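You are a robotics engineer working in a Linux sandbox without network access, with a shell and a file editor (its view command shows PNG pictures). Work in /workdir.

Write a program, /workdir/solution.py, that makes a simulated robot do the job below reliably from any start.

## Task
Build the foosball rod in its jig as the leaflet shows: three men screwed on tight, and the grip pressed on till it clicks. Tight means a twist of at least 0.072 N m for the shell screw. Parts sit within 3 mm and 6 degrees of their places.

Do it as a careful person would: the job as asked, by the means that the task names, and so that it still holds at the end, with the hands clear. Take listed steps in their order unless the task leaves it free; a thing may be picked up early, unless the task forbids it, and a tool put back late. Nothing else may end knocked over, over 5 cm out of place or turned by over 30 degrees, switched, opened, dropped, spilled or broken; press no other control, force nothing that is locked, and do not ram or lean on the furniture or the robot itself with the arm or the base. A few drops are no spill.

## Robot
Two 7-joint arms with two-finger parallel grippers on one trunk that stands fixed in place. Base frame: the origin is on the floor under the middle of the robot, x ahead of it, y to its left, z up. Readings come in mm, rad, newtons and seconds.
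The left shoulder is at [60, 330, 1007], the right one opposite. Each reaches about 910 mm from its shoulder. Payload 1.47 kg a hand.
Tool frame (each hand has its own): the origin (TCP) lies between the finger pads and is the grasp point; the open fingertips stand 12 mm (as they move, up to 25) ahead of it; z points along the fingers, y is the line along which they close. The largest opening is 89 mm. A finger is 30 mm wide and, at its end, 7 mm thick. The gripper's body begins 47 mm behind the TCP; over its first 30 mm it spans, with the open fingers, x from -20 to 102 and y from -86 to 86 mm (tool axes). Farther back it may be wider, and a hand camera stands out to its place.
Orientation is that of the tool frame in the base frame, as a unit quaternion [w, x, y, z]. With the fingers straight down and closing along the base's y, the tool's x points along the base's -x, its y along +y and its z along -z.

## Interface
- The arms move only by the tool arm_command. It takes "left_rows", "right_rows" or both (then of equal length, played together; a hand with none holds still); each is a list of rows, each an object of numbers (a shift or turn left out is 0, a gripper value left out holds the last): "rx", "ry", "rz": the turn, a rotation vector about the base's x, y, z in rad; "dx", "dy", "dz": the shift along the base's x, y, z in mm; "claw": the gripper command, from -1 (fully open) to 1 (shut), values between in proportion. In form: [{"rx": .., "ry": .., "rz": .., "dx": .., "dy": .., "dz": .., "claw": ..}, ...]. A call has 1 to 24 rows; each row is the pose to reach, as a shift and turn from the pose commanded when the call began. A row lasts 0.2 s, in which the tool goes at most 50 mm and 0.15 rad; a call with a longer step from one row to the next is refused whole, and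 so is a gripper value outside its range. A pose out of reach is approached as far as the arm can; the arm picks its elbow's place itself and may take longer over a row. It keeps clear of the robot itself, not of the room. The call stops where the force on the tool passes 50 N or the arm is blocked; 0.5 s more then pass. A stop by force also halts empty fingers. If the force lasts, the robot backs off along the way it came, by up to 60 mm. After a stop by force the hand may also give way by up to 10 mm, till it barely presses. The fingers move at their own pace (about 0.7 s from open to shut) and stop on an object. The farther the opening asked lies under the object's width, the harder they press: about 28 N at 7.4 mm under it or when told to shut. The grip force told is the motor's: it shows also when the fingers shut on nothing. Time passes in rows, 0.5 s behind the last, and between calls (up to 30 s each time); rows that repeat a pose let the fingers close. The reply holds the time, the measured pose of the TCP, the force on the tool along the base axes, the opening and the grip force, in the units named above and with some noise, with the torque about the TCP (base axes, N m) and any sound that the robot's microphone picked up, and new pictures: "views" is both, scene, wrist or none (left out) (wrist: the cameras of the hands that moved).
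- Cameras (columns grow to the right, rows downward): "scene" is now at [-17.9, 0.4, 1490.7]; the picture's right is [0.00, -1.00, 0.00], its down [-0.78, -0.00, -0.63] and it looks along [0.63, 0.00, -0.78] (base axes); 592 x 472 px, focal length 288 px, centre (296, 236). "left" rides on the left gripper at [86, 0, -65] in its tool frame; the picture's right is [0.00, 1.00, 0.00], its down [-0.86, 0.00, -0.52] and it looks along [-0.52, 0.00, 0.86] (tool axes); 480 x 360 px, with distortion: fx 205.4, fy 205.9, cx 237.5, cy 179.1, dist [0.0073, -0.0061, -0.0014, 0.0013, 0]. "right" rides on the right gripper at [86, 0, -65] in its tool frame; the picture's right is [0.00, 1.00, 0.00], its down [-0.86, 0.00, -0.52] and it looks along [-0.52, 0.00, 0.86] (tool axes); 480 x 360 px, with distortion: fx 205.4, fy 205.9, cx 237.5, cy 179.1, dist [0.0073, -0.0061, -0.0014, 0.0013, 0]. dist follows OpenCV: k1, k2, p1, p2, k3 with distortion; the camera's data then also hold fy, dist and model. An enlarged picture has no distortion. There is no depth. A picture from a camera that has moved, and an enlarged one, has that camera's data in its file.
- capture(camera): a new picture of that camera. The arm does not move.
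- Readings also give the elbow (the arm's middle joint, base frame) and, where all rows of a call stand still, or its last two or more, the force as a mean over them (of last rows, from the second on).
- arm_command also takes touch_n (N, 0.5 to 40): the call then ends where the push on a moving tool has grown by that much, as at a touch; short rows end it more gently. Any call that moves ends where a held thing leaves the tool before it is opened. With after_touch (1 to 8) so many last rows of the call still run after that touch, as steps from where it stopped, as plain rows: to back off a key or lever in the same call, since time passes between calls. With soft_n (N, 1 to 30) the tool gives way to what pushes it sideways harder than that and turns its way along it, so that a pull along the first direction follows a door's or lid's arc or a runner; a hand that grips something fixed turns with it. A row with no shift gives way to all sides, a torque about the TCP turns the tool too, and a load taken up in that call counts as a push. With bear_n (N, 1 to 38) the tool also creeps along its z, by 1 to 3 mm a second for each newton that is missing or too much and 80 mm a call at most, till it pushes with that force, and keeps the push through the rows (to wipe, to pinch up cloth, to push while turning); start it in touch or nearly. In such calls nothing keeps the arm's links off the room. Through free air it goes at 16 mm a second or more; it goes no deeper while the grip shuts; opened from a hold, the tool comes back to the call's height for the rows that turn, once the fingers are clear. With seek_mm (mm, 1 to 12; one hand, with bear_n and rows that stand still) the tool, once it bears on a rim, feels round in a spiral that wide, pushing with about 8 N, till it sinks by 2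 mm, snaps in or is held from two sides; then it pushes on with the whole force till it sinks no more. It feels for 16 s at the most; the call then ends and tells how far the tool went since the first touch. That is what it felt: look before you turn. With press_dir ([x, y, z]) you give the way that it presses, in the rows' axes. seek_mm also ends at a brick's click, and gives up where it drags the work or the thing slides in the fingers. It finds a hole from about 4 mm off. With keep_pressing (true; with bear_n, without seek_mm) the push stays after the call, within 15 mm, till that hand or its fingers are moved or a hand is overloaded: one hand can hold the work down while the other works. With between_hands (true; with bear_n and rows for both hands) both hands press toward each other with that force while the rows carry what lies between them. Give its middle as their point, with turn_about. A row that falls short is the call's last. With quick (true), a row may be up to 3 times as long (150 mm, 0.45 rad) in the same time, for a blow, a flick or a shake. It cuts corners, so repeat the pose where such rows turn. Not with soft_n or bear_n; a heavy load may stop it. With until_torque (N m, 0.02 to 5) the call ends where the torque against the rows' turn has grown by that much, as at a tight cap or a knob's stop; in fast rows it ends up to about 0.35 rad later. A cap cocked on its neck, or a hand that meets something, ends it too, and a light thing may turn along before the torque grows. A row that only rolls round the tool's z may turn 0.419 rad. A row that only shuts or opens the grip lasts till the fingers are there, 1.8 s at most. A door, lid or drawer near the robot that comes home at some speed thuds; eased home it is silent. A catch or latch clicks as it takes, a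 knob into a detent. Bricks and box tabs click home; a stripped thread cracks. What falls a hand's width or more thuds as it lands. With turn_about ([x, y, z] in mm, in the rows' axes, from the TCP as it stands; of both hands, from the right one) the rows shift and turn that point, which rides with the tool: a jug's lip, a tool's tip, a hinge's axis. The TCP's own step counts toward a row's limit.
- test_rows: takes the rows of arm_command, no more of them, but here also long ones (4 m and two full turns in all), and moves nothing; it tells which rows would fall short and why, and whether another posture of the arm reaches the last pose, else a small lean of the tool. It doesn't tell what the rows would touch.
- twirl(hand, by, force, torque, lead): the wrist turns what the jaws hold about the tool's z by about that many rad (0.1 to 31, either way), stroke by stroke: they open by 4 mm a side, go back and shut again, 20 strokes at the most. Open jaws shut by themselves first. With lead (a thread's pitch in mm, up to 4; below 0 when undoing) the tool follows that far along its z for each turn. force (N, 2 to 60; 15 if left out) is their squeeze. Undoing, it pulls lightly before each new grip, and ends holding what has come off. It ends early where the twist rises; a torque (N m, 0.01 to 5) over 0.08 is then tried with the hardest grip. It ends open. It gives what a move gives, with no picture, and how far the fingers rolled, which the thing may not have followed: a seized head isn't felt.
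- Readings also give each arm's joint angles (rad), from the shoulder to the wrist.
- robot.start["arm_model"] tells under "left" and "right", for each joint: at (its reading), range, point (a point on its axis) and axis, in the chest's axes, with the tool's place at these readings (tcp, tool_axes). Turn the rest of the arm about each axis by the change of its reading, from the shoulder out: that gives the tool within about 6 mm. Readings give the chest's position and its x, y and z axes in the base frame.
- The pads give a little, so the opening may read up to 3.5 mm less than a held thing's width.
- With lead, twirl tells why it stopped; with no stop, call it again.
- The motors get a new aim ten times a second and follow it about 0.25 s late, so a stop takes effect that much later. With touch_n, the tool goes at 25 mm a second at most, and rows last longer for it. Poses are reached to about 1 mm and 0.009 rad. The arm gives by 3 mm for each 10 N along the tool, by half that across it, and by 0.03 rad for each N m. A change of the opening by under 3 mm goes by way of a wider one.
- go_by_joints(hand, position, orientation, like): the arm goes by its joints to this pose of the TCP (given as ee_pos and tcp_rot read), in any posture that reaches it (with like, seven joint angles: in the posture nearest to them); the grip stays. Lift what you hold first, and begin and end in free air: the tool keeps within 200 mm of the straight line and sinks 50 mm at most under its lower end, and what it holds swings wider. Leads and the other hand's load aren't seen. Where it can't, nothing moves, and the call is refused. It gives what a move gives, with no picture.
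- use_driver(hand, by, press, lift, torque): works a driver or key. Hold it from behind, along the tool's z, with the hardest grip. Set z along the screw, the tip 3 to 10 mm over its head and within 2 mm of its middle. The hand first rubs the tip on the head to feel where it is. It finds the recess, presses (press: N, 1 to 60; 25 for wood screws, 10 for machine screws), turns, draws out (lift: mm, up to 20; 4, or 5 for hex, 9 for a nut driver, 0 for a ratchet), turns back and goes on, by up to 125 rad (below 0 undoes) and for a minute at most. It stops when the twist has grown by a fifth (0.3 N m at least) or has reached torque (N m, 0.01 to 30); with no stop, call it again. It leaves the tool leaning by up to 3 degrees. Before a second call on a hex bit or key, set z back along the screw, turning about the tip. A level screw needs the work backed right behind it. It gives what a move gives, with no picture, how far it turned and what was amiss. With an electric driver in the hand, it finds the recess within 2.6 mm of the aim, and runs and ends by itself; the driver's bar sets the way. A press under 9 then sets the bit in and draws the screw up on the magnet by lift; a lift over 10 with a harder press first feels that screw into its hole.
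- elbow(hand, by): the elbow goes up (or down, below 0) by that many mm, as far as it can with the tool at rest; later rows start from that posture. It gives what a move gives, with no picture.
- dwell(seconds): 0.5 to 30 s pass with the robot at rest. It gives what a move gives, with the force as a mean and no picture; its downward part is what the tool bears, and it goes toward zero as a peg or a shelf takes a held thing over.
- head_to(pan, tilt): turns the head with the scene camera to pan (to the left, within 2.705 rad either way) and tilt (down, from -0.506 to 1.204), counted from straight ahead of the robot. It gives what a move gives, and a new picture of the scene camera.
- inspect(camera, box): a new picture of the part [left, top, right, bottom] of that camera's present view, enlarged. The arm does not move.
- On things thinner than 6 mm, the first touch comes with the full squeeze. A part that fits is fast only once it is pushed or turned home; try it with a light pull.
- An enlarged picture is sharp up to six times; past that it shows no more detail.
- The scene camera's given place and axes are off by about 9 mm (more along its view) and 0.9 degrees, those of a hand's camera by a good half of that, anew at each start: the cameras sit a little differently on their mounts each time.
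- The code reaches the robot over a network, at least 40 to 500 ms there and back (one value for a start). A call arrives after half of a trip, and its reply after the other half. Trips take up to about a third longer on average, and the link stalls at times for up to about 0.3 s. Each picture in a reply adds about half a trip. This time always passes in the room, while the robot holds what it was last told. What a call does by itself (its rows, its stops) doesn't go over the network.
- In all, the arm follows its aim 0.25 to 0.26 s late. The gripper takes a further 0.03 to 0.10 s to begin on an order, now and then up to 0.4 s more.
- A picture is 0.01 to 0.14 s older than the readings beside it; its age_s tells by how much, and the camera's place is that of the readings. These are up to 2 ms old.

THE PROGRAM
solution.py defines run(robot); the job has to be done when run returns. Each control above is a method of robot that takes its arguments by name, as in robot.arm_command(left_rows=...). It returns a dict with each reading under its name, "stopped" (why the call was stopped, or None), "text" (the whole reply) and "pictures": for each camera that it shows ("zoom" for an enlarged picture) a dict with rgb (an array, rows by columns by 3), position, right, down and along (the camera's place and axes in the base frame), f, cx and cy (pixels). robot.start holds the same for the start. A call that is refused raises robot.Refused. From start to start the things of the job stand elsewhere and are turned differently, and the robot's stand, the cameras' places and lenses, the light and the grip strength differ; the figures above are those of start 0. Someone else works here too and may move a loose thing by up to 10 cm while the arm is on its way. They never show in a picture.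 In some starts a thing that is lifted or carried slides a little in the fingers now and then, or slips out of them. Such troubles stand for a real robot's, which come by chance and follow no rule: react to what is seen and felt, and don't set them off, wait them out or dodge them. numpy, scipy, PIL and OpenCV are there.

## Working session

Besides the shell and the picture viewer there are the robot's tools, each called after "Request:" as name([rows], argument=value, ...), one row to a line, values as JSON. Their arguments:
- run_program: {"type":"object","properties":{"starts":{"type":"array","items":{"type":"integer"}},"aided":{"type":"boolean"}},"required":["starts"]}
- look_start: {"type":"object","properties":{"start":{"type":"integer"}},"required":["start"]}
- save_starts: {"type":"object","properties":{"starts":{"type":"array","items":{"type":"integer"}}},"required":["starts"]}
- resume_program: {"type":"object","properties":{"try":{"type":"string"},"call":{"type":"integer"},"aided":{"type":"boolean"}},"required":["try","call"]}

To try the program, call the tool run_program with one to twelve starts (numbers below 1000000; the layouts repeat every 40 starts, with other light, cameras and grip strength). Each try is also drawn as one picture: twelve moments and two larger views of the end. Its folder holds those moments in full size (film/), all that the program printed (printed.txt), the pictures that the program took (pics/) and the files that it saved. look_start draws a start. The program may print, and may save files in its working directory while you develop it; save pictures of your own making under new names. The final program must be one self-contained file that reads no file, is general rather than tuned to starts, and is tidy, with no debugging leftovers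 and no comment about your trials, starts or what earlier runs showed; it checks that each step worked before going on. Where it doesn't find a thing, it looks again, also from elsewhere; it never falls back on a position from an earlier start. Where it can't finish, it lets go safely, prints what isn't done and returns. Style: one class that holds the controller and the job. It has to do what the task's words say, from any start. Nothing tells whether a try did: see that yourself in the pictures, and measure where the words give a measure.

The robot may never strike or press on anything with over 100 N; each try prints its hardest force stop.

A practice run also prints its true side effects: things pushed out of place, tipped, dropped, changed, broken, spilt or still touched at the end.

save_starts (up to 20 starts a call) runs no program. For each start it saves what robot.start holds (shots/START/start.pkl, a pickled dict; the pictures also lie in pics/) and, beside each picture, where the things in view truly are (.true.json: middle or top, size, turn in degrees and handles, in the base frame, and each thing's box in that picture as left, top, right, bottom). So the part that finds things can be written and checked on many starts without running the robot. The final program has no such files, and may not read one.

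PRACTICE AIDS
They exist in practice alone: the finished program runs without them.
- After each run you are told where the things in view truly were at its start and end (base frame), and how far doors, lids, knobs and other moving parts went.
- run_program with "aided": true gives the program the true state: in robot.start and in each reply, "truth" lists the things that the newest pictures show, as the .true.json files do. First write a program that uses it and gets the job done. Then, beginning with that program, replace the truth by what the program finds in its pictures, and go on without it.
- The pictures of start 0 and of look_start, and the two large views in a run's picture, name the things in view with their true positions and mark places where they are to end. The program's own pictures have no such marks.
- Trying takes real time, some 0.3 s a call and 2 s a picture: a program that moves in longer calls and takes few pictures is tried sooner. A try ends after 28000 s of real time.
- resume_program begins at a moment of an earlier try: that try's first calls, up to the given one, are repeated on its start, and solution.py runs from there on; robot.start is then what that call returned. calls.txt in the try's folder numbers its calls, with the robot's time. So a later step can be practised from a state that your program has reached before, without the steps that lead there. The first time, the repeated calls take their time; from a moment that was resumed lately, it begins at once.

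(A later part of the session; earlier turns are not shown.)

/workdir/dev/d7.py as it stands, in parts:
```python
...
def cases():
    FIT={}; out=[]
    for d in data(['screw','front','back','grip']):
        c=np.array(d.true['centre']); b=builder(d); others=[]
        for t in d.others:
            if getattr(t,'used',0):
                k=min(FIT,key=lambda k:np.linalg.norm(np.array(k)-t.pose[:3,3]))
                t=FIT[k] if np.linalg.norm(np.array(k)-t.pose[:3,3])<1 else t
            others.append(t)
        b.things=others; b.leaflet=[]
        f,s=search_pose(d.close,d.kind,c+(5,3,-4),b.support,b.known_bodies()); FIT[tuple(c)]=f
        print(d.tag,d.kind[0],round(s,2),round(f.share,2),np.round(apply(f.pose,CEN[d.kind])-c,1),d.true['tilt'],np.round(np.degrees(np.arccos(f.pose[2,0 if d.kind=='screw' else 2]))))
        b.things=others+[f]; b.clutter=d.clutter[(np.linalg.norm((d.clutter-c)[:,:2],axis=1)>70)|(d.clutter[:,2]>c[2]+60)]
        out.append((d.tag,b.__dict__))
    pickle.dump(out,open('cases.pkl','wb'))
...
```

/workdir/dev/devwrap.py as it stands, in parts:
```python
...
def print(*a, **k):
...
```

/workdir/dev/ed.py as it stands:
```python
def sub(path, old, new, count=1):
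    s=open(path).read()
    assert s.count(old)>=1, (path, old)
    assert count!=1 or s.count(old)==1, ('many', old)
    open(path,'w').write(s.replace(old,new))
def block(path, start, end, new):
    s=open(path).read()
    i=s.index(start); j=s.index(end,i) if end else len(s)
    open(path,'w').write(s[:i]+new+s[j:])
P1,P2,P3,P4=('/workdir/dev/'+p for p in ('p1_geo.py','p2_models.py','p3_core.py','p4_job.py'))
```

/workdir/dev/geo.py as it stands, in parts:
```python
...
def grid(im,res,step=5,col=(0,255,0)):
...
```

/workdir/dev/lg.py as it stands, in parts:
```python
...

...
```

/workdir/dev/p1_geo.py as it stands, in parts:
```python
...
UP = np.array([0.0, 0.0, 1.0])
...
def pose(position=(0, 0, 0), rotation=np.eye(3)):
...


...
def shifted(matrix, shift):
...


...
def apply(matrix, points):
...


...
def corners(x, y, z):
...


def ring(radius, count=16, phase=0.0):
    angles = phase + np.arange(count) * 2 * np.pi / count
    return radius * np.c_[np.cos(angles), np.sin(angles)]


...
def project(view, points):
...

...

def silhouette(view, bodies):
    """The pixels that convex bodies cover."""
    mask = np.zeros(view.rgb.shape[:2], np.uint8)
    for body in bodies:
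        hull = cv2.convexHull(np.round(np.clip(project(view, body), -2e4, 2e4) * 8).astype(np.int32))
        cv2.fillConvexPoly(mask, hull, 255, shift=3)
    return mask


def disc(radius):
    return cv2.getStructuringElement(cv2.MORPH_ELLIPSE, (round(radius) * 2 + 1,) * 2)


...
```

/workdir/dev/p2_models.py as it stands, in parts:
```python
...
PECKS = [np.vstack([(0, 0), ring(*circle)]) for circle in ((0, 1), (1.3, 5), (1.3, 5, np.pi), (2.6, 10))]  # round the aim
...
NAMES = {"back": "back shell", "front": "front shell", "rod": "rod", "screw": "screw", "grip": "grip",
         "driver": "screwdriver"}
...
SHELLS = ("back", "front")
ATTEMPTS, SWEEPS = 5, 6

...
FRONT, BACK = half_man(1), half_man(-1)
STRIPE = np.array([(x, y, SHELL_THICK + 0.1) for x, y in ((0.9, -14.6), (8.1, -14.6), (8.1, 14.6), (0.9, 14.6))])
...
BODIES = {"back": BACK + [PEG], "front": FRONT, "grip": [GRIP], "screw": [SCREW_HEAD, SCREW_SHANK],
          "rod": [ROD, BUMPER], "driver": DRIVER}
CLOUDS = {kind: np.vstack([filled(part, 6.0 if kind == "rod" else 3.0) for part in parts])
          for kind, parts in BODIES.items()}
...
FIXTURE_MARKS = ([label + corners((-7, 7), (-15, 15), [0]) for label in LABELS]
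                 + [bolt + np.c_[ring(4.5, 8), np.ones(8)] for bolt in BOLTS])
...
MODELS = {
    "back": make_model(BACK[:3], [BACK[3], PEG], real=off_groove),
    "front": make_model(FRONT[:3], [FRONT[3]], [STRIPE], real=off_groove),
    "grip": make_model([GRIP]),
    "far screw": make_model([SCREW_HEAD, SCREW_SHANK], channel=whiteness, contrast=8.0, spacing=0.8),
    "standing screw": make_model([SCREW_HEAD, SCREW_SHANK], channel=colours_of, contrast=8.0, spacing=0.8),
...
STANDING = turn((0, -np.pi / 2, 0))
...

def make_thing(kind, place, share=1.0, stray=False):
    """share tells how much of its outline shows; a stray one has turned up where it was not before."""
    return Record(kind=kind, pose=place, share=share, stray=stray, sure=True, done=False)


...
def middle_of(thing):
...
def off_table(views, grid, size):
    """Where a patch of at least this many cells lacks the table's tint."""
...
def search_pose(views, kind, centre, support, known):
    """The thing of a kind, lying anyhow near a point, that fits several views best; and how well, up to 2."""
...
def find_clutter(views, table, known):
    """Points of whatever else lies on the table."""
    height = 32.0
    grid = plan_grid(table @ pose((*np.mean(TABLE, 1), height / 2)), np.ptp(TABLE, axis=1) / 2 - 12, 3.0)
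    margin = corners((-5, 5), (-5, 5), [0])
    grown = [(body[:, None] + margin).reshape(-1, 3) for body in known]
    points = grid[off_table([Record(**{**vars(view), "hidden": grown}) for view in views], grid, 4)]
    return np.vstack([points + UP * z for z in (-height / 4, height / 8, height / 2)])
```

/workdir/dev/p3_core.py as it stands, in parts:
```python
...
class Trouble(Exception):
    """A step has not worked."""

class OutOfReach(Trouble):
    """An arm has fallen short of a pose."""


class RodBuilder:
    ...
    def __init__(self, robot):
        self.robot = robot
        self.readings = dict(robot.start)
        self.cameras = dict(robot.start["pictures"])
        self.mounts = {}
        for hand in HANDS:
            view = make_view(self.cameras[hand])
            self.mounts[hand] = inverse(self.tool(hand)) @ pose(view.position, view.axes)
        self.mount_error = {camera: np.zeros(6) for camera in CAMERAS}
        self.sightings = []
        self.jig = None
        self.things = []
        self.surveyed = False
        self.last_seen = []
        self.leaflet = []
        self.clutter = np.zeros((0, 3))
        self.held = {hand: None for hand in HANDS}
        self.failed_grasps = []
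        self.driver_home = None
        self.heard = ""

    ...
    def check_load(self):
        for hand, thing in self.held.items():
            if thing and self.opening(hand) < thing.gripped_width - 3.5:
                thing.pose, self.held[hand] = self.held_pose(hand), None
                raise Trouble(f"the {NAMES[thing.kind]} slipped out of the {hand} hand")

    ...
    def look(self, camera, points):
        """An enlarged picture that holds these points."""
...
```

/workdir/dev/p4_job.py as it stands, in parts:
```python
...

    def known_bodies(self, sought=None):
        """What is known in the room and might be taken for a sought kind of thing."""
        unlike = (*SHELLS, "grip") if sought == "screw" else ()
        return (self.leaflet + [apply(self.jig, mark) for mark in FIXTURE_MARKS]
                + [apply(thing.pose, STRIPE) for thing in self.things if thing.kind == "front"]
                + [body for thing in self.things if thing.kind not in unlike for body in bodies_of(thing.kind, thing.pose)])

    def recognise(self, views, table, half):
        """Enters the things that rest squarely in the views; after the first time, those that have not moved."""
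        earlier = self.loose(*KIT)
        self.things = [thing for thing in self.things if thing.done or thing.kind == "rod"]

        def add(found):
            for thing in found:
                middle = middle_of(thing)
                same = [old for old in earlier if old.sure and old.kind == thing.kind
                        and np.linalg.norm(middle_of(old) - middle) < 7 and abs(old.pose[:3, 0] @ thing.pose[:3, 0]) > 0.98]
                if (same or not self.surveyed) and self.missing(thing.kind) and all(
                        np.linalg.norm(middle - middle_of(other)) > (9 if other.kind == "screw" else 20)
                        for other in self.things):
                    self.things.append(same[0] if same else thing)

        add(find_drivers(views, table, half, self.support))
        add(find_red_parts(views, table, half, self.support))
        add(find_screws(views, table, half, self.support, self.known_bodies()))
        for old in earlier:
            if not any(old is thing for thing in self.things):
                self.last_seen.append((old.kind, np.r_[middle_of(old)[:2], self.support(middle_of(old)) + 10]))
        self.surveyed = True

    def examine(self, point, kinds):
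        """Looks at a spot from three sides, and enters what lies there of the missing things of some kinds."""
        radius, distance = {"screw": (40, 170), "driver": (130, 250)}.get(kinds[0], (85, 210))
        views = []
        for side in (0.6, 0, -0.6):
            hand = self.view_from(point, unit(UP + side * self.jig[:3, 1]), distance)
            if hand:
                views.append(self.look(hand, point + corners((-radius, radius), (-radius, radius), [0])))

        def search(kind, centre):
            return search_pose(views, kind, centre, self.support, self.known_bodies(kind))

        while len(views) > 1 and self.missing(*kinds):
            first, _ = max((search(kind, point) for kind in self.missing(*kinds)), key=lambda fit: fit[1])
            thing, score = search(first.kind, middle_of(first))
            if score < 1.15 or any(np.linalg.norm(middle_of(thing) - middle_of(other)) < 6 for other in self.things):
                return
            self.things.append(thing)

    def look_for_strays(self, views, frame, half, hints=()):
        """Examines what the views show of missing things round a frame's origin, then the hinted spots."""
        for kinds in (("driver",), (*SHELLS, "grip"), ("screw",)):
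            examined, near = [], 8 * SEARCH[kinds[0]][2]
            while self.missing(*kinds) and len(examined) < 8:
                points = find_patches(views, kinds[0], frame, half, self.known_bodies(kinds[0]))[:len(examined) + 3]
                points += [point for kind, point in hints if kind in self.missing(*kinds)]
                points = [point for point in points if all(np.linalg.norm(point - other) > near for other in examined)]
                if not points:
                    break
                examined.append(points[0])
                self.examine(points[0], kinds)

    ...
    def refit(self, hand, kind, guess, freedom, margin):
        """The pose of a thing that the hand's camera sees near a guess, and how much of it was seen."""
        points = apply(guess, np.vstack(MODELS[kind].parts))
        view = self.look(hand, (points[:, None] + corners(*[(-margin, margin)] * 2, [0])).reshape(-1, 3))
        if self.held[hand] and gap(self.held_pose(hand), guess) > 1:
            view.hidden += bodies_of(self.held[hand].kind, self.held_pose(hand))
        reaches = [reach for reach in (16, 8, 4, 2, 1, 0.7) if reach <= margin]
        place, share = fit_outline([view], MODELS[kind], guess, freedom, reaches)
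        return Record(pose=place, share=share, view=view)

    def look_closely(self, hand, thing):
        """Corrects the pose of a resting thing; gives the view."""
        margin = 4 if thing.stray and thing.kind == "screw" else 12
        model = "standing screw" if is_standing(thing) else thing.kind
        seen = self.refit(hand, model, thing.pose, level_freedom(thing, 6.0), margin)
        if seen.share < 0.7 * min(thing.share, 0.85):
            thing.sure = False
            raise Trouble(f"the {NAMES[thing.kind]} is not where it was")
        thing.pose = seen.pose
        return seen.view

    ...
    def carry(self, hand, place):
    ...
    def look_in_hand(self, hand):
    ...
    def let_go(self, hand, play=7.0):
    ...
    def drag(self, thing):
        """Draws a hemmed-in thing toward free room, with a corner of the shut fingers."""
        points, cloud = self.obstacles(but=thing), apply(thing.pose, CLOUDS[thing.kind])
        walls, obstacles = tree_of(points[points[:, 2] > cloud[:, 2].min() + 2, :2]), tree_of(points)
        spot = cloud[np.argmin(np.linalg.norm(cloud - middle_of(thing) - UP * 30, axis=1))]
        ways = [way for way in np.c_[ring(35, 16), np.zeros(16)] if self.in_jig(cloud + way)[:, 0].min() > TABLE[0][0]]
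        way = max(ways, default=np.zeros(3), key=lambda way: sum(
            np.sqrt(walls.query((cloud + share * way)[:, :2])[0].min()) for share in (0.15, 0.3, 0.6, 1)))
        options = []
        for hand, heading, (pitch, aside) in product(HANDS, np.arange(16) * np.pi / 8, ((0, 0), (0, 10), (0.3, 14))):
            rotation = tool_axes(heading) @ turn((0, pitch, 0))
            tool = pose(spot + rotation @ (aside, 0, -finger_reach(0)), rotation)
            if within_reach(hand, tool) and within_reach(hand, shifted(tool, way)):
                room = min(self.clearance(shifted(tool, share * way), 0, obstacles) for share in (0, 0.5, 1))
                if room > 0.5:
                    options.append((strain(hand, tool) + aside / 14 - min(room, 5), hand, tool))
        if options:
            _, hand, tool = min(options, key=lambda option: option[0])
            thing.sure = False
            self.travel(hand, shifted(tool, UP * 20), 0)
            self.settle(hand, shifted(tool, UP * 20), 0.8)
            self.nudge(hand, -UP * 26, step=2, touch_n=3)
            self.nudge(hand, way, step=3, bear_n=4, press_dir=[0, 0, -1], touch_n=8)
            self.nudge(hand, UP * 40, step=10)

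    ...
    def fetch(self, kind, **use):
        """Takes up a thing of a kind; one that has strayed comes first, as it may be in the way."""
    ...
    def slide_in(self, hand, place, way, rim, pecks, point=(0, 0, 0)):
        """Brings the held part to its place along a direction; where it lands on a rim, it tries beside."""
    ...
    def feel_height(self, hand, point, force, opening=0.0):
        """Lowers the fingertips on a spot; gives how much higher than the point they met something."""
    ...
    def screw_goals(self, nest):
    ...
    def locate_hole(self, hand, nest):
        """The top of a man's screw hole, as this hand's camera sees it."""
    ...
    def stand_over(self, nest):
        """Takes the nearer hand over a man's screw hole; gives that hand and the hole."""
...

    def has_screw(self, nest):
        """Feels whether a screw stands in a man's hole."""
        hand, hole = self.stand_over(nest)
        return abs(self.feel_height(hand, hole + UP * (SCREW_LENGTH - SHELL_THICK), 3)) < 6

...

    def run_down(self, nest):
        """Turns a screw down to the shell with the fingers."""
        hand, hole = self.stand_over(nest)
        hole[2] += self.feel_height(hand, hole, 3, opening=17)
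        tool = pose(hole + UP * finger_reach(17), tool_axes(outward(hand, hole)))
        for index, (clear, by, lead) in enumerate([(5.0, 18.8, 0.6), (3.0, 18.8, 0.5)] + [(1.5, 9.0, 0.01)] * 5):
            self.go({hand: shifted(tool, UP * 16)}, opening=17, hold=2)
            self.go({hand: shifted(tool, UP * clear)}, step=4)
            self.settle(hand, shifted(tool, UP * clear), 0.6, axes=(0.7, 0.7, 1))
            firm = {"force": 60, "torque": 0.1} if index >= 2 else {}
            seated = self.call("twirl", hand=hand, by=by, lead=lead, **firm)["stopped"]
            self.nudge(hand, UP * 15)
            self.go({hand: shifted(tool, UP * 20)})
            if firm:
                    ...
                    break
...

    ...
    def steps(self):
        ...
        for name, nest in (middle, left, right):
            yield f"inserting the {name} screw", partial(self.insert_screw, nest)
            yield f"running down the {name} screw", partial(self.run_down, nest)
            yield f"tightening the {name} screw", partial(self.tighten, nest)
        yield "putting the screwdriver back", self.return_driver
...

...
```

View /workdir/dev/m.png

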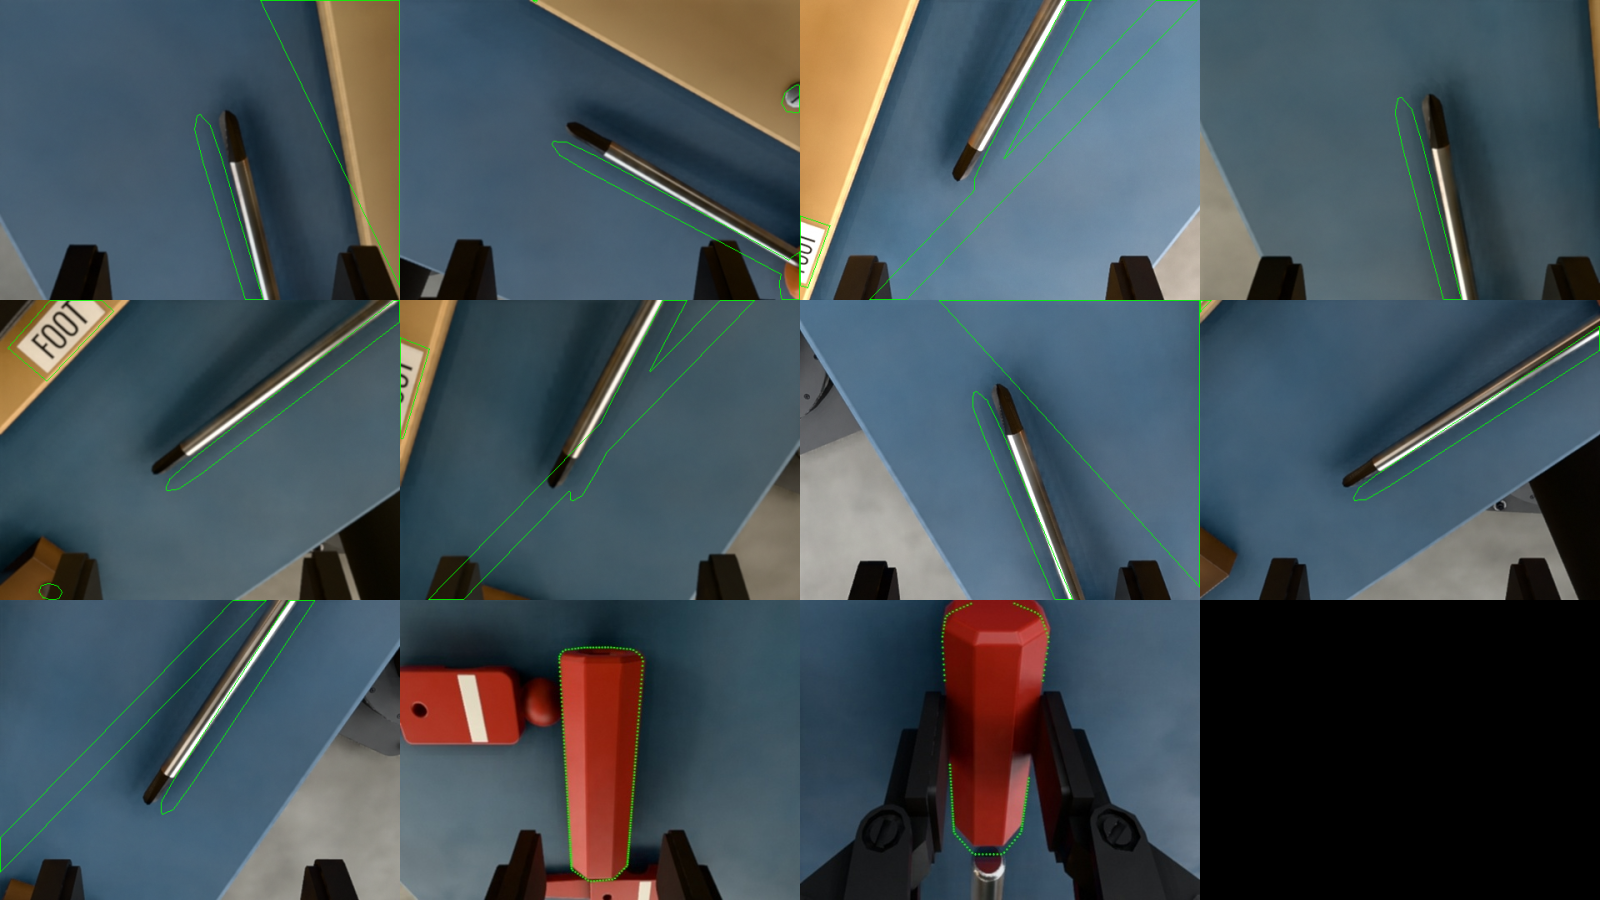

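```bash
cd /workdir; python3 dev/lg.py 040_start47 738 775 | grep -v joints | cut -c1-130 | tail -n 32
```

```text
#747 t1052 rx1 [755.3,-378.6,769.3] F[0.1,0.0,-0.2] T[-0.01,0.0,0.02] w31.5 g20.8
#748 t1054 rx3 [755.2,-377.1,794.6] F[0.1,0.9,-0.2] T[-0.01,0.01,0.0] w31.5 g20.6
#749 t1054 rx1 [752.2,-377.4,821.5] F[0.2,-0.2,0.3] T[0.0,0.05,-0.02] w31.5 g21.2
#750 t1056 rx5 [693.3,-509.1,817.5] F[-0.1,0.2,-1.3] T[-0.01,0.01,-0.01] w31.5 g20.9
#751 t1057 rx4 [690.7,-509.0,784.0] F[-0.1,-0.3,0.4] T[0.03,-0.02,0.0] w31.5 g21.1
[752] FIT grip 0.95 moved [-0.21 0.69 0.35] [1 8 0] in jig [-2. -513.6 13. ]
[752] DROP grip from [-0. -508. 12.]
#753 t1059 rx4 [692.8,-503.3,783.9] F[-0.2,0.2,0.3] T[0.0,0.01,-0.01] w31.7 g21.2
#754 t1060 rx1 [692.8,-503.3,783.9] F[0.4,-0.7,-0.7] T[0.0,0.0,-0.01] w31.7 g20.4
#755 t1061 rx2 [693.0,-503.4,783.9] F[0.8,0.1,1.0] T[0.02,0.03,-0.01] w31.7 g20.7
#756 t1062 rx2 [693.0,-503.3,783.9] F[0.1,-1.1,4.4] T[0.04,0.1,0.03] w31.7 g20.9
#757 t1063 rx2 [693.0,-503.2,783.9] F[-0.5,-0.5,3.6] T[0.08,0.06,0.03] w31.7 g20.7
#758 t1064 rx2 [693.1,-503.0,783.9] F[-1.4,-2.0,4.2] T[0.04,0.08,0.04] w31.7 g20.9
#759 t1065 rx2 [693.2,-502.8,783.9] F[-0.4,-1.6,4.6] T[0.08,0.07,0.04] w31.7 g20.8
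#760 t1066 rx2 [693.2,-502.8,783.9] F[-0.9,-1.3,4.7] T[0.06,0.06,0.02] w31.7 g20.7
#761 t1068 {'touch_n': 3} rx11 [693.0,-495.9,783.8] F[-0.2,-1.1,1.8] T[-0.01,0.0,-0.02] w31.7 g21.1 q[-0.26,0.84,-0.0,1.34,0.01,0.
#762 t1070 {'touch_n': 6} rx6 [693.0,-495.8,784.1] F[0.7,-0.9,-0.4] T[0.0,0.0,0.0] w31.7 g21.1 q[-0.25,0.84,-0.01,1.35,0.01,0.95,1
#763 t1071 rx2 [693.0,-503.3,784.0] F[0.0,0.3,0.8] T[0.06,-0.01,-0.01] w31.7 g20.6
#764 t1072 rx2 [693.0,-502.1,784.2] F[1.0,0.1,-0.2] T[0.05,-0.01,-0.02] w31.7 g20.7
#765 t1073 rx2 [692.3,-502.1,783.8] F[0.3,0.2,1.2] T[0.1,0.0,-0.02] w31.7 g20.4
#766 t1074 rx2 [693.1,-502.7,783.7] F[0.1,0.4,1.9] T[0.11,0.04,0.01] w31.7 g20.6
#767 t1076 {'touch_n': 3} rx11 [693.4,-495.9,783.8] F[0.0,-1.2,0.6] T[0.04,0.03,-0.03] w31.7 g20.7 q[-0.25,0.84,-0.01,1.34,0.02,0.
#768 t1078 {'touch_n': 6} rx6 [692.9,-495.8,783.8] F[0.6,-1.6,1.3] T[0.08,0.02,0.01] w31.7 g20.7 q[-0.25,0.84,-0.01,1.35,0.02,0.95
#769 t1079 rx2 [693.8,-500.4,783.7] F[0.5,1.4,3.7] T[0.01,0.0,-0.03] w31.7 g21.1
#770 t1080 rx3 [694.2,-512.1,783.8] F[-0.3,0.3,3.5] T[0.01,0.04,0.02] w31.7 g21.3
[770] SLID short 23.0 [1.52 -516.6 12.87]
#771 t1081 rx2 [693.1,-515.2,818.1] F[-0.2,0.3,-0.5] T[0.0,0.01,0.01] w31.7 g20.4
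#772 t1082 rx2 [692.8,-507.9,817.6] F[-0.3,0.7,-0.2] T[0.02,0.01,0.0] w31.7 g21.8
#773 t1083 rx4 [692.4,-508.1,783.8] F[-0.5,0.0,0.8] T[0.01,0.0,-0.01] w31.7 g21.1
[774] FIT grip 0.47 moved [-0.66 0.1 -13.45] [-1 -1 -1] in jig [-0.3 -513.4 -0.6]
[774] TROUBLE the grip: the grip has shifted in the fingers
#775 t1084 rx2 [691.4,-507.6,819.8] F[0.0,0.8,-1.0] T[0.01,-0.04,0.02] w31.7 g21.2
```

```bash
cd /workdir/dev && cat > e13.py <<'EOF'
from ed import *
block(P1, 'def silhouette(view, bodies):', 'def disc(radius):', '''def in_front(view, body):
    """The part of a convex body that lies well in front of the camera."""
    depth = (body - view.position) @ view.axes[:, 2] - 30
    far, near = body[depth > 0, None], body[depth <= 0]
    share = depth[depth > 0, None] / (depth[depth > 0, None] - depth[depth <= 0])
    return np.vstack([far[:, 0], (far + share[..., None] * (near - far)).reshape(-1, 3)])


def silhouette(view, bodies):
    """The pixels that convex bodies cover."""
    mask = np.zeros(view.rgb.shape[:2], np.uint8)
    for body in bodies:
        pixels = project(view, in_front(view, body))
        if len(pixels):
            cv2.fillConvexPoly(mask, cv2.convexHull(np.round(pixels * 8).astype(np.int32)), 255, shift=3)
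    return mask


''')
sub(P1, 'def ring(radius,', '''def grown(body, margin):
    """A convex body made wider in plan."""
    return (body[:, None] + corners((-margin, margin), (-margin, margin), [0])).reshape(-1, 3)


def ring(radius,''')
sub(P2, '''    margin = corners((-5, 5), (-5, 5), [0])
    grown = [(body[:, None] + margin).reshape(-1, 3) for body in known]
    points = grid[off_table([Record(**{**vars(view), "hidden": grown}) for view in views], grid, 4)]
''', '''    hidden = [grown(body, 5) for body in known]
    points = grid[off_table([Record(**{**vars(view), "hidden": hidden}) for view in views], grid, 4)]
''')
sub(P4, '''        points = apply(guess, np.vstack(MODELS[kind].parts))
        view = self.look(hand, (points[:, None] + corners(*[(-margin, margin)] * 2, [0])).reshape(-1, 3))
''', '''        view = self.look(hand, grown(apply(guess, np.vstack(MODELS[kind].parts)), margin))
''')
sub(P2, 'CLOUDS = {kind:', '''NOT_RED = {**BODIES, "back": BACK[3:], "front": [FRONT[3], STRIPE], "grip": []}
CLOUDS = {kind:''')
block(P4, '    def known_bodies(self, sought=None):', '    def recognise(', '''    def known_bodies(self, leeway=0.0, bodies=BODIES):
        """All that is known to be there. The leeway widens loose things, and the long screwdriver most."""
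        return self.leaflet + [apply(self.jig, mark) for mark in FIXTURE_MARKS] + [
            grown(apply(thing.pose, body), leeway * (0.5 if thing.done else 4 if thing.kind == "driver" else 1))
            for thing in self.things for body in bodies[thing.kind]]

''')
sub(P4, '''            return search_pose(views, kind, centre, self.support, self.known_bodies(kind))
''', '''            known = self.known_bodies(3.0, NOT_RED) if kind == "screw" else self.known_bodies(1.0)
            return search_pose(views, kind, centre, self.support, known)
''')
sub(P4, 'self.known_bodies(kinds[0]))', 'self.known_bodies(1.5))')
sub(P4, '''            if score < 1.15 or any(np.linalg.norm(middle_of(thing) - middle_of(other)) < 6 for other in self.things):
''', '''            if score < (1.4 if thing.kind == "screw" else 1.15) or any(
                    np.linalg.norm(middle_of(thing) - middle_of(other)) < 6 for other in self.things):
''')
sub(P4, 'seen.share < 0.7 * min(thing.share, 0.85)', 'seen.share < 0.6 * min(thing.share, 0.85)')
sub(P4, 'bear_n=4, press_dir=[0, 0, -1], touch_n=8)', 'bear_n=3, press_dir=[0, 0, -1], touch_n=5)')
sub(P3, '''class OutOfReach(Trouble):''', '''class Slipped(Trouble):
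    """A thing has left the fingers."""


class OutOfReach(Trouble):''')
sub(P3, 'raise Trouble(f"the {NAMES[thing.kind]} slipped out', 'raise Slipped(f"the {NAMES[thing.kind]} slipped out')
sub(P3, '        self.driver_home = None\n', '        self.holes_tried = set()\n        self.driver_home = None\n')
block(P4, '    def has_screw(self, nest):', '    def run_down(self, nest):', '''    def feel_for_screw(self, nest):
        """Feels whether a screw sticks out of a man's hole, and takes note of what is so."""
        hand, hole = self.stand_over(nest)
        felt = 2.5 < 8 + self.feel_height(hand, hole + UP * 8, 3) < 20
        self.things = [thing for thing in self.things if thing.kind != "screw" or not (felt or thing.done)
                       or np.linalg.norm((middle_of(thing) - hole)[:2]) > 15]
        if felt:
            self.things.append(make_thing("screw", pose(hole - UP * 20, STANDING), done=True))
        return felt

    def insert_screw(self, nest):
        plan = self.fetch("screw", goals=self.screw_goals(nest))
        self.holes_tried.add(nest)
        for pecks in PECKS:
            self.carry(plan.hand, shifted(plan.goal, UP * 16))
            self.look_in_hand(plan.hand)
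            place = pose(self.locate_hole(plan.hand, nest) - UP * 12, plan.goal[:3, :3])
            if self.slide_in(plan.hand, place, -UP, 12.0, pecks):
                self.let_go(plan.hand)
                return
        raise Trouble("the screw does not go into its hole")

    def start_screw(self, nest):
        """Puts a screw into a man's hole, unless one has fallen or been put there, and runs it down."""
        if not (nest in self.holes_tried and self.feel_for_screw(nest)):
            try:
                self.insert_screw(nest)
            except Slipped as slip:
                print(slip)
            if not self.feel_for_screw(nest):
                raise Trouble("no screw stands in the hole")
        self.run_down(nest)

''')
sub(P4, '''            yield f"inserting the {name} screw", partial(self.insert_screw, nest)
            yield f"running down the {name} screw", partial(self.run_down, nest)
''', '''            yield f"starting the {name} screw", partial(self.start_screw, nest)
''')
sub(P2, 'def make_thing(kind, place, share=1.0, stray=False):', 'def make_thing(kind, place, share=1.0, stray=False, done=False):')
sub(P2, 'sure=True, done=False)', 'sure=True, done=done)')
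sub(P2, 'ATTEMPTS, SWEEPS = 5, 6', 'ATTEMPTS, SWEEPS = 7, 6')
EOF
python3 e13.py && sed -i 's/f,s=search_pose(d.close,d.kind,c+(5,3,-4),b.support,b.known_bodies())/f,s=search_pose(d.close,d.kind,c+(5,3,-4),b.support,b.known_bodies(3.0,NOT_RED) if d.kind=="screw" else b.known_bodies(1.0))/' d7.py && timeout 570 python3 d7.py > d7.out; for k in ' s ' ' [fb] ' ' g '; do grep "$k" d7.out | sort -k3 -n | head -4; done; python3 - <<'EOF'
import re
for l in open('/workdir/dev/d7.out'):
    e=[float(x) for x in re.search(r'\[(.*)\]',l)[1].split()]
    if max(map(abs,e))>2: print('ERR',l.strip())
EOF
```

```text
49.189 s 1.51 0.8 [-0.5  0.5  0.4] 47 45.0
40.318 s 1.59 0.65 [-0.6 -0.5  0.9] 84 84.0
49.306 s 1.66 0.52 [ 0.1 -0.3 -0.2] 0 0.0
52.209 s 1.74 0.66 [ 0.1 -0.6  0.2] 0 0.0
48.134 b 1.45 0.89 [ 0.3 -0.2  0.1] 17 18.0
42.166 f 1.5 0.84 [ 0.7 -0.2  0.3] 13 13.0
52.298 f 1.57 0.92 [ 0.6  1.  -0.3] 48 47.0
44.264 f 1.59 0.86 [-0.4  0.6 -1. ] 90 90.0
46.419 g 1.57 0.68 [-0.6 -0.8 -2. ] 106 16.0
43.394 g 1.7 0.84 [-0.9  0.4 -0.6] 128 38.0
48.249 g 1.7 0.92 [ 0.1 -0.4  1.8] 103 15.0
42.258 g 1.73 0.86 [0.5 0.7 0.3] 86 4.0
ERR 45.261 g 1.73 0.86 [1.5 0.1 2.3] 90 18.0
```

```bash
cd /workdir; ls; ls dev; wc -l dev/p*.py; cat dev/mk.sh dev/mkfinal.sh dev/xfull.py dev/x18.py dev/slips.py
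```

```text
dev
pics
runs
shots
solution.py
start0
a1.py
a2.py
a3.py
a4.py
a5.py
a6.py
a7.py
a8.py
bak
base.py
c1.py
cal26.pkl
cases.pkl
d0.py
d1.py
d10.py
d11.py
d12.py
d13.py
d14.py
d2.py
d3.py
d4.py
d5.py
d6.py
d7.out
d7.py
d8.py
d9.py
devwrap.py
e1.py
e10.py
e11.py
e12.py
e13.py
e2.py
e3.py
e4.py
e5.py
e6.py
e7.py
e8.py
e9.py
ed.py
f1.py
f2.py
f3.py
fx_00.png
fx_01.png
fx_02.png
fx_03.png
fx_04.png
fx_05.png
fx_06.png
fx_07.png
fx_08.png
fx_09.png
fx_10.png
fx_11.png
fx_12.png
fx_13.png
fx_14.png
fx_15.png
geo.py
k2.py
k3.py
kin.py
lay.py
lg.py
m.png
m1.png
mk.sh
mkfinal.sh
mont.py
n1.py
n2.py
o1.py
o2.py
o3.py
o4.py
o5.py
off.py
p1_geo.py
p2_models.py
p3_core.py
p4_job.py
pk.py
r1.py
s1.py
s10.py
s11.py
s12.py
s2.py
s3.py
s4.py
s5.py
s6.py
s7.py
s8.py
s9.py
slips.py
t1.py
t2.py
t3.py
tw.py
x1.py
x10.py
x11.py
x12.py
x13.py
x14.py
x15.py
x16.py
x17.py
x18.py
x2.py
x3.py
x4.py
x5.py
x6.py
x7.py
x8.py
x9.py
xfull.py
   383 dev/p1_geo.py
   541 dev/p2_models.py
   436 dev/p3_core.py
   825 dev/p4_job.py
    12 dev/pk.py
  2197 total
#!/bin/bash
cd /workdir/dev; cat p1_geo.py <(echo; echo) p2_models.py p3_core.py $( [ -f p4_job.py ] && echo p4_job.py ) devwrap.py $1 > ../solution.py; python3 -c "import ast;ast.parse(open('/workdir/solution.py').read())"
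#!/bin/bash
cd /workdir/dev; cat p1_geo.py <(echo; echo) p2_models.py p3_core.py p4_job.py <(printf '\n\ndef run(robot):\n    RodBuilder(robot).run()\n') > ../solution.py; python3 -c "import ast;ast.parse(open('/workdir/solution.py').read())"
ATTEMPTS, SWEEPS = 3, 4
def run(robot):
    run_from(robot)

# ---- slip harness
TRUE = {'back': 'back shell', 'front': 'front shell', 'screw': 'shell screw', 'grip': 'rod grip', 'driver': 'screwdriver'}
class Slippy(Spy):
    due = None; dropped = None; truth = {}
    def __getattr__(s, name):
        g = Spy.__getattr__(s, name)
        def h(**k):
            if s.due and name == 'arm_command' and s.due[0] + '_rows' in k and s.b.held[s.due[0]]:
                hand, left = s.due; rows = k[hand + '_rows']; thing = s.b.held[hand]
                if left < len(rows) and len(rows) < 20 and len(k) == 1:
                    i = max(int(left), 0); rows += [dict(rows[-1]) for _ in range(max(i + 4 - len(rows), 0))]
                    for j, r in enumerate(rows):
                        if j >= i: r['claw'] = 1 - 2 * (thing.gripped_width + 5) / 89 if j < i + 2 else 1.0
                    s.due = None
                    s.dropped = (thing.kind, s.b.held_pose(hand)[:3, 3] + [rows[i].get(a, 0) for a in ('dx', 'dy', 'dz')])
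                    note('DROP', thing.kind, 'from', s.b.in_jig(s.dropped[1]).round())
                    g(**k); k = {hand + '_rows': [{'claw': 1.0}]}
                else: s.due = (hand, left - len(rows) - 3)
            o = g(**k)
            if name == 'inspect' and 'truth' in o: s.seen += o['truth']
            return o
        return h
def with_slips(b, chance, most, seed=0):
    s = b.robot = Slippy(b.robot.r, b.robot.n); s.b = b; s.seen = []; s.count = 0
    s.rng = np.random.default_rng(int(abs(b.readings['left_ee_pos'][0]) * 10 + abs(b.cameras['scene']['position'][0]) * 100) + seed)
    def after_pick(b, o, plan):
        s.due = None
        if s.count < most and s.rng.random() < chance.get(plan.thing.kind, 0):
            s.due = (plan.hand, s.rng.uniform(0, 18)); s.count += 1
    def after_survey(b, o):
        if s.dropped:
            kind, at = s.dropped; s.dropped = None
            tr = [t for t in s.seen if TRUE[kind] in t['name']]
            t = min(tr, key=lambda t: np.linalg.norm((t['centre'] - at)[:2]), default=None)
            c = np.array(t['centre']) if t else at
            mine = min(b.loose(kind), key=lambda m: np.linalg.norm(middle_of(m) - c), default=None)
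            note('LANDED', kind, t and (b.in_jig(c).round(), t['yaw'], t['tilt']), 'mine', mine and (b.in_jig(middle_of(mine)).round(), round(np.degrees(yaw_of(mine.pose))), round(mine.share, 2)))
            v = b.look('scene', c + corners(*[(-40, 40)] * 3)); im = v.rgb.copy()
            if mine:
                for p in project(v, apply(mine.pose, outline(v, MODELS[kind], mine.pose)[0])): cv2.circle(im, tuple(np.round(p).astype(int)), 0, (0, 255, 0), -1)
            q = np.clip(np.round(project(v, c)).astype(int) - (130, 110), 0, (592 - 260, 472 - 220))
            cv2.imwrite(f'drop_{s.n:04d}.png', im[q[1]:q[1] + 220, q[0]:q[0] + 260, ::-1])
            pickle.dump((VIEWS, s.seen, b.jig, [t for t in b.things if t.done]), open(f'drop_{s.n:04d}.pkl', 'wb'))
    def before_attempt(b, *a): s.count = 0
    def keep(b, o): VIEWS[:] = o
    spy_on('table_views', keep)
    spy_on('pick', after_pick); spy_on('survey', after_survey, lambda b: s.seen.clear()); spy_on('attempt', before=before_attempt)
VIEWS = []
def run_steps(b, keep):
    steps = [s for s in b.steps() if keep(s[0])]
    b.steps = lambda: steps
    try: b.run()
    except Exception: print(traceback.format_exc())
ATTEMPTS = 5
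def run(robot):
    b = make_builder(robot)
    with_slips(b, {'screw': 1.0, 'grip': 1.0}, 1, 2)
    run_steps(b, lambda n: not any(w in n for w in ('running', 'tighten')))

# ---- slip harness
TRUE = {'back': 'back shell', 'front': 'front shell', 'screw': 'shell screw', 'grip': 'rod grip', 'driver': 'screwdriver'}
class Slippy(Spy):
    due = None; dropped = None; truth = {}
    def __getattr__(s, name):
        g = Spy.__getattr__(s, name)
        def h(**k):
            if s.due and name == 'arm_command' and s.due[0] + '_rows' in k and s.b.held[s.due[0]]:
                hand, left = s.due; rows = k[hand + '_rows']; thing = s.b.held[hand]
                if left < len(rows) and len(rows) < 20 and len(k) == 1:
                    i = max(int(left), 0); rows += [dict(rows[-1]) for _ in range(max(i + 4 - len(rows), 0))]
                    for j, r in enumerate(rows):
                        if j >= i: r['claw'] = 1 - 2 * (thing.gripped_width + 5) / 89 if j < i + 2 else 1.0
                    s.due = None
                    s.dropped = (thing.kind, s.b.held_pose(hand)[:3, 3] + [rows[i].get(a, 0) for a in ('dx', 'dy', 'dz')])
                    note('DROP', thing.kind, 'from', s.b.in_jig(s.dropped[1]).round())
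                    g(**k); k = {hand + '_rows': [{'claw': 1.0}]}
                else: s.due = (hand, left - len(rows) - 3)
            o = g(**k)
            if name == 'inspect' and 'truth' in o: s.seen += o['truth']
            return o
        return h
def with_slips(b, chance, most, seed=0):
    s = b.robot = Slippy(b.robot.r, b.robot.n); s.b = b; s.seen = []; s.count = 0
    s.rng = np.random.default_rng(int(abs(b.readings['left_ee_pos'][0]) * 10 + abs(b.cameras['scene']['position'][0]) * 100) + seed)
    def after_pick(b, o, plan):
        s.due = None
        if s.count < most and s.rng.random() < chance.get(plan.thing.kind, 0):
            s.due = (plan.hand, s.rng.uniform(0, 18)); s.count += 1
    def after_survey(b, o):
        if s.dropped:
            kind, at = s.dropped; s.dropped = None
            tr = [t for t in s.seen if TRUE[kind] in t['name']]
            t = min(tr, key=lambda t: np.linalg.norm((t['centre'] - at)[:2]), default=None)
            c = np.array(t['centre']) if t else at
            mine = min(b.loose(kind), key=lambda m: np.linalg.norm(middle_of(m) - c), default=None)
            note('LANDED', kind, t and (b.in_jig(c).round(), t['yaw'], t['tilt']), 'mine', mine and (b.in_jig(middle_of(mine)).round(), round(np.degrees(yaw_of(mine.pose))), round(mine.share, 2)))
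            v = b.look('scene', c + corners(*[(-40, 40)] * 3)); im = v.rgb.copy()
            if mine:
                for p in project(v, apply(mine.pose, outline(v, MODELS[kind], mine.pose)[0])): cv2.circle(im, tuple(np.round(p).astype(int)), 0, (0, 255, 0), -1)
            q = np.clip(np.round(project(v, c)).astype(int) - (130, 110), 0, (592 - 260, 472 - 220))
            cv2.imwrite(f'drop_{s.n:04d}.png', im[q[1]:q[1] + 220, q[0]:q[0] + 260, ::-1])
            pickle.dump((VIEWS, s.seen, b.jig, [t for t in b.things if t.done]), open(f'drop_{s.n:04d}.pkl', 'wb'))
    def before_attempt(b, *a): s.count = 0
    def keep(b, o): VIEWS[:] = o
    spy_on('table_views', keep)
    spy_on('pick', after_pick); spy_on('survey', after_survey, lambda b: s.seen.clear()); spy_on('attempt', before=before_attempt)
VIEWS = []
def run_steps(b, keep):
    steps = [s for s in b.steps() if keep(s[0])]
    b.steps = lambda: steps
    try: b.run()
    except Exception: print(traceback.format_exc())
```

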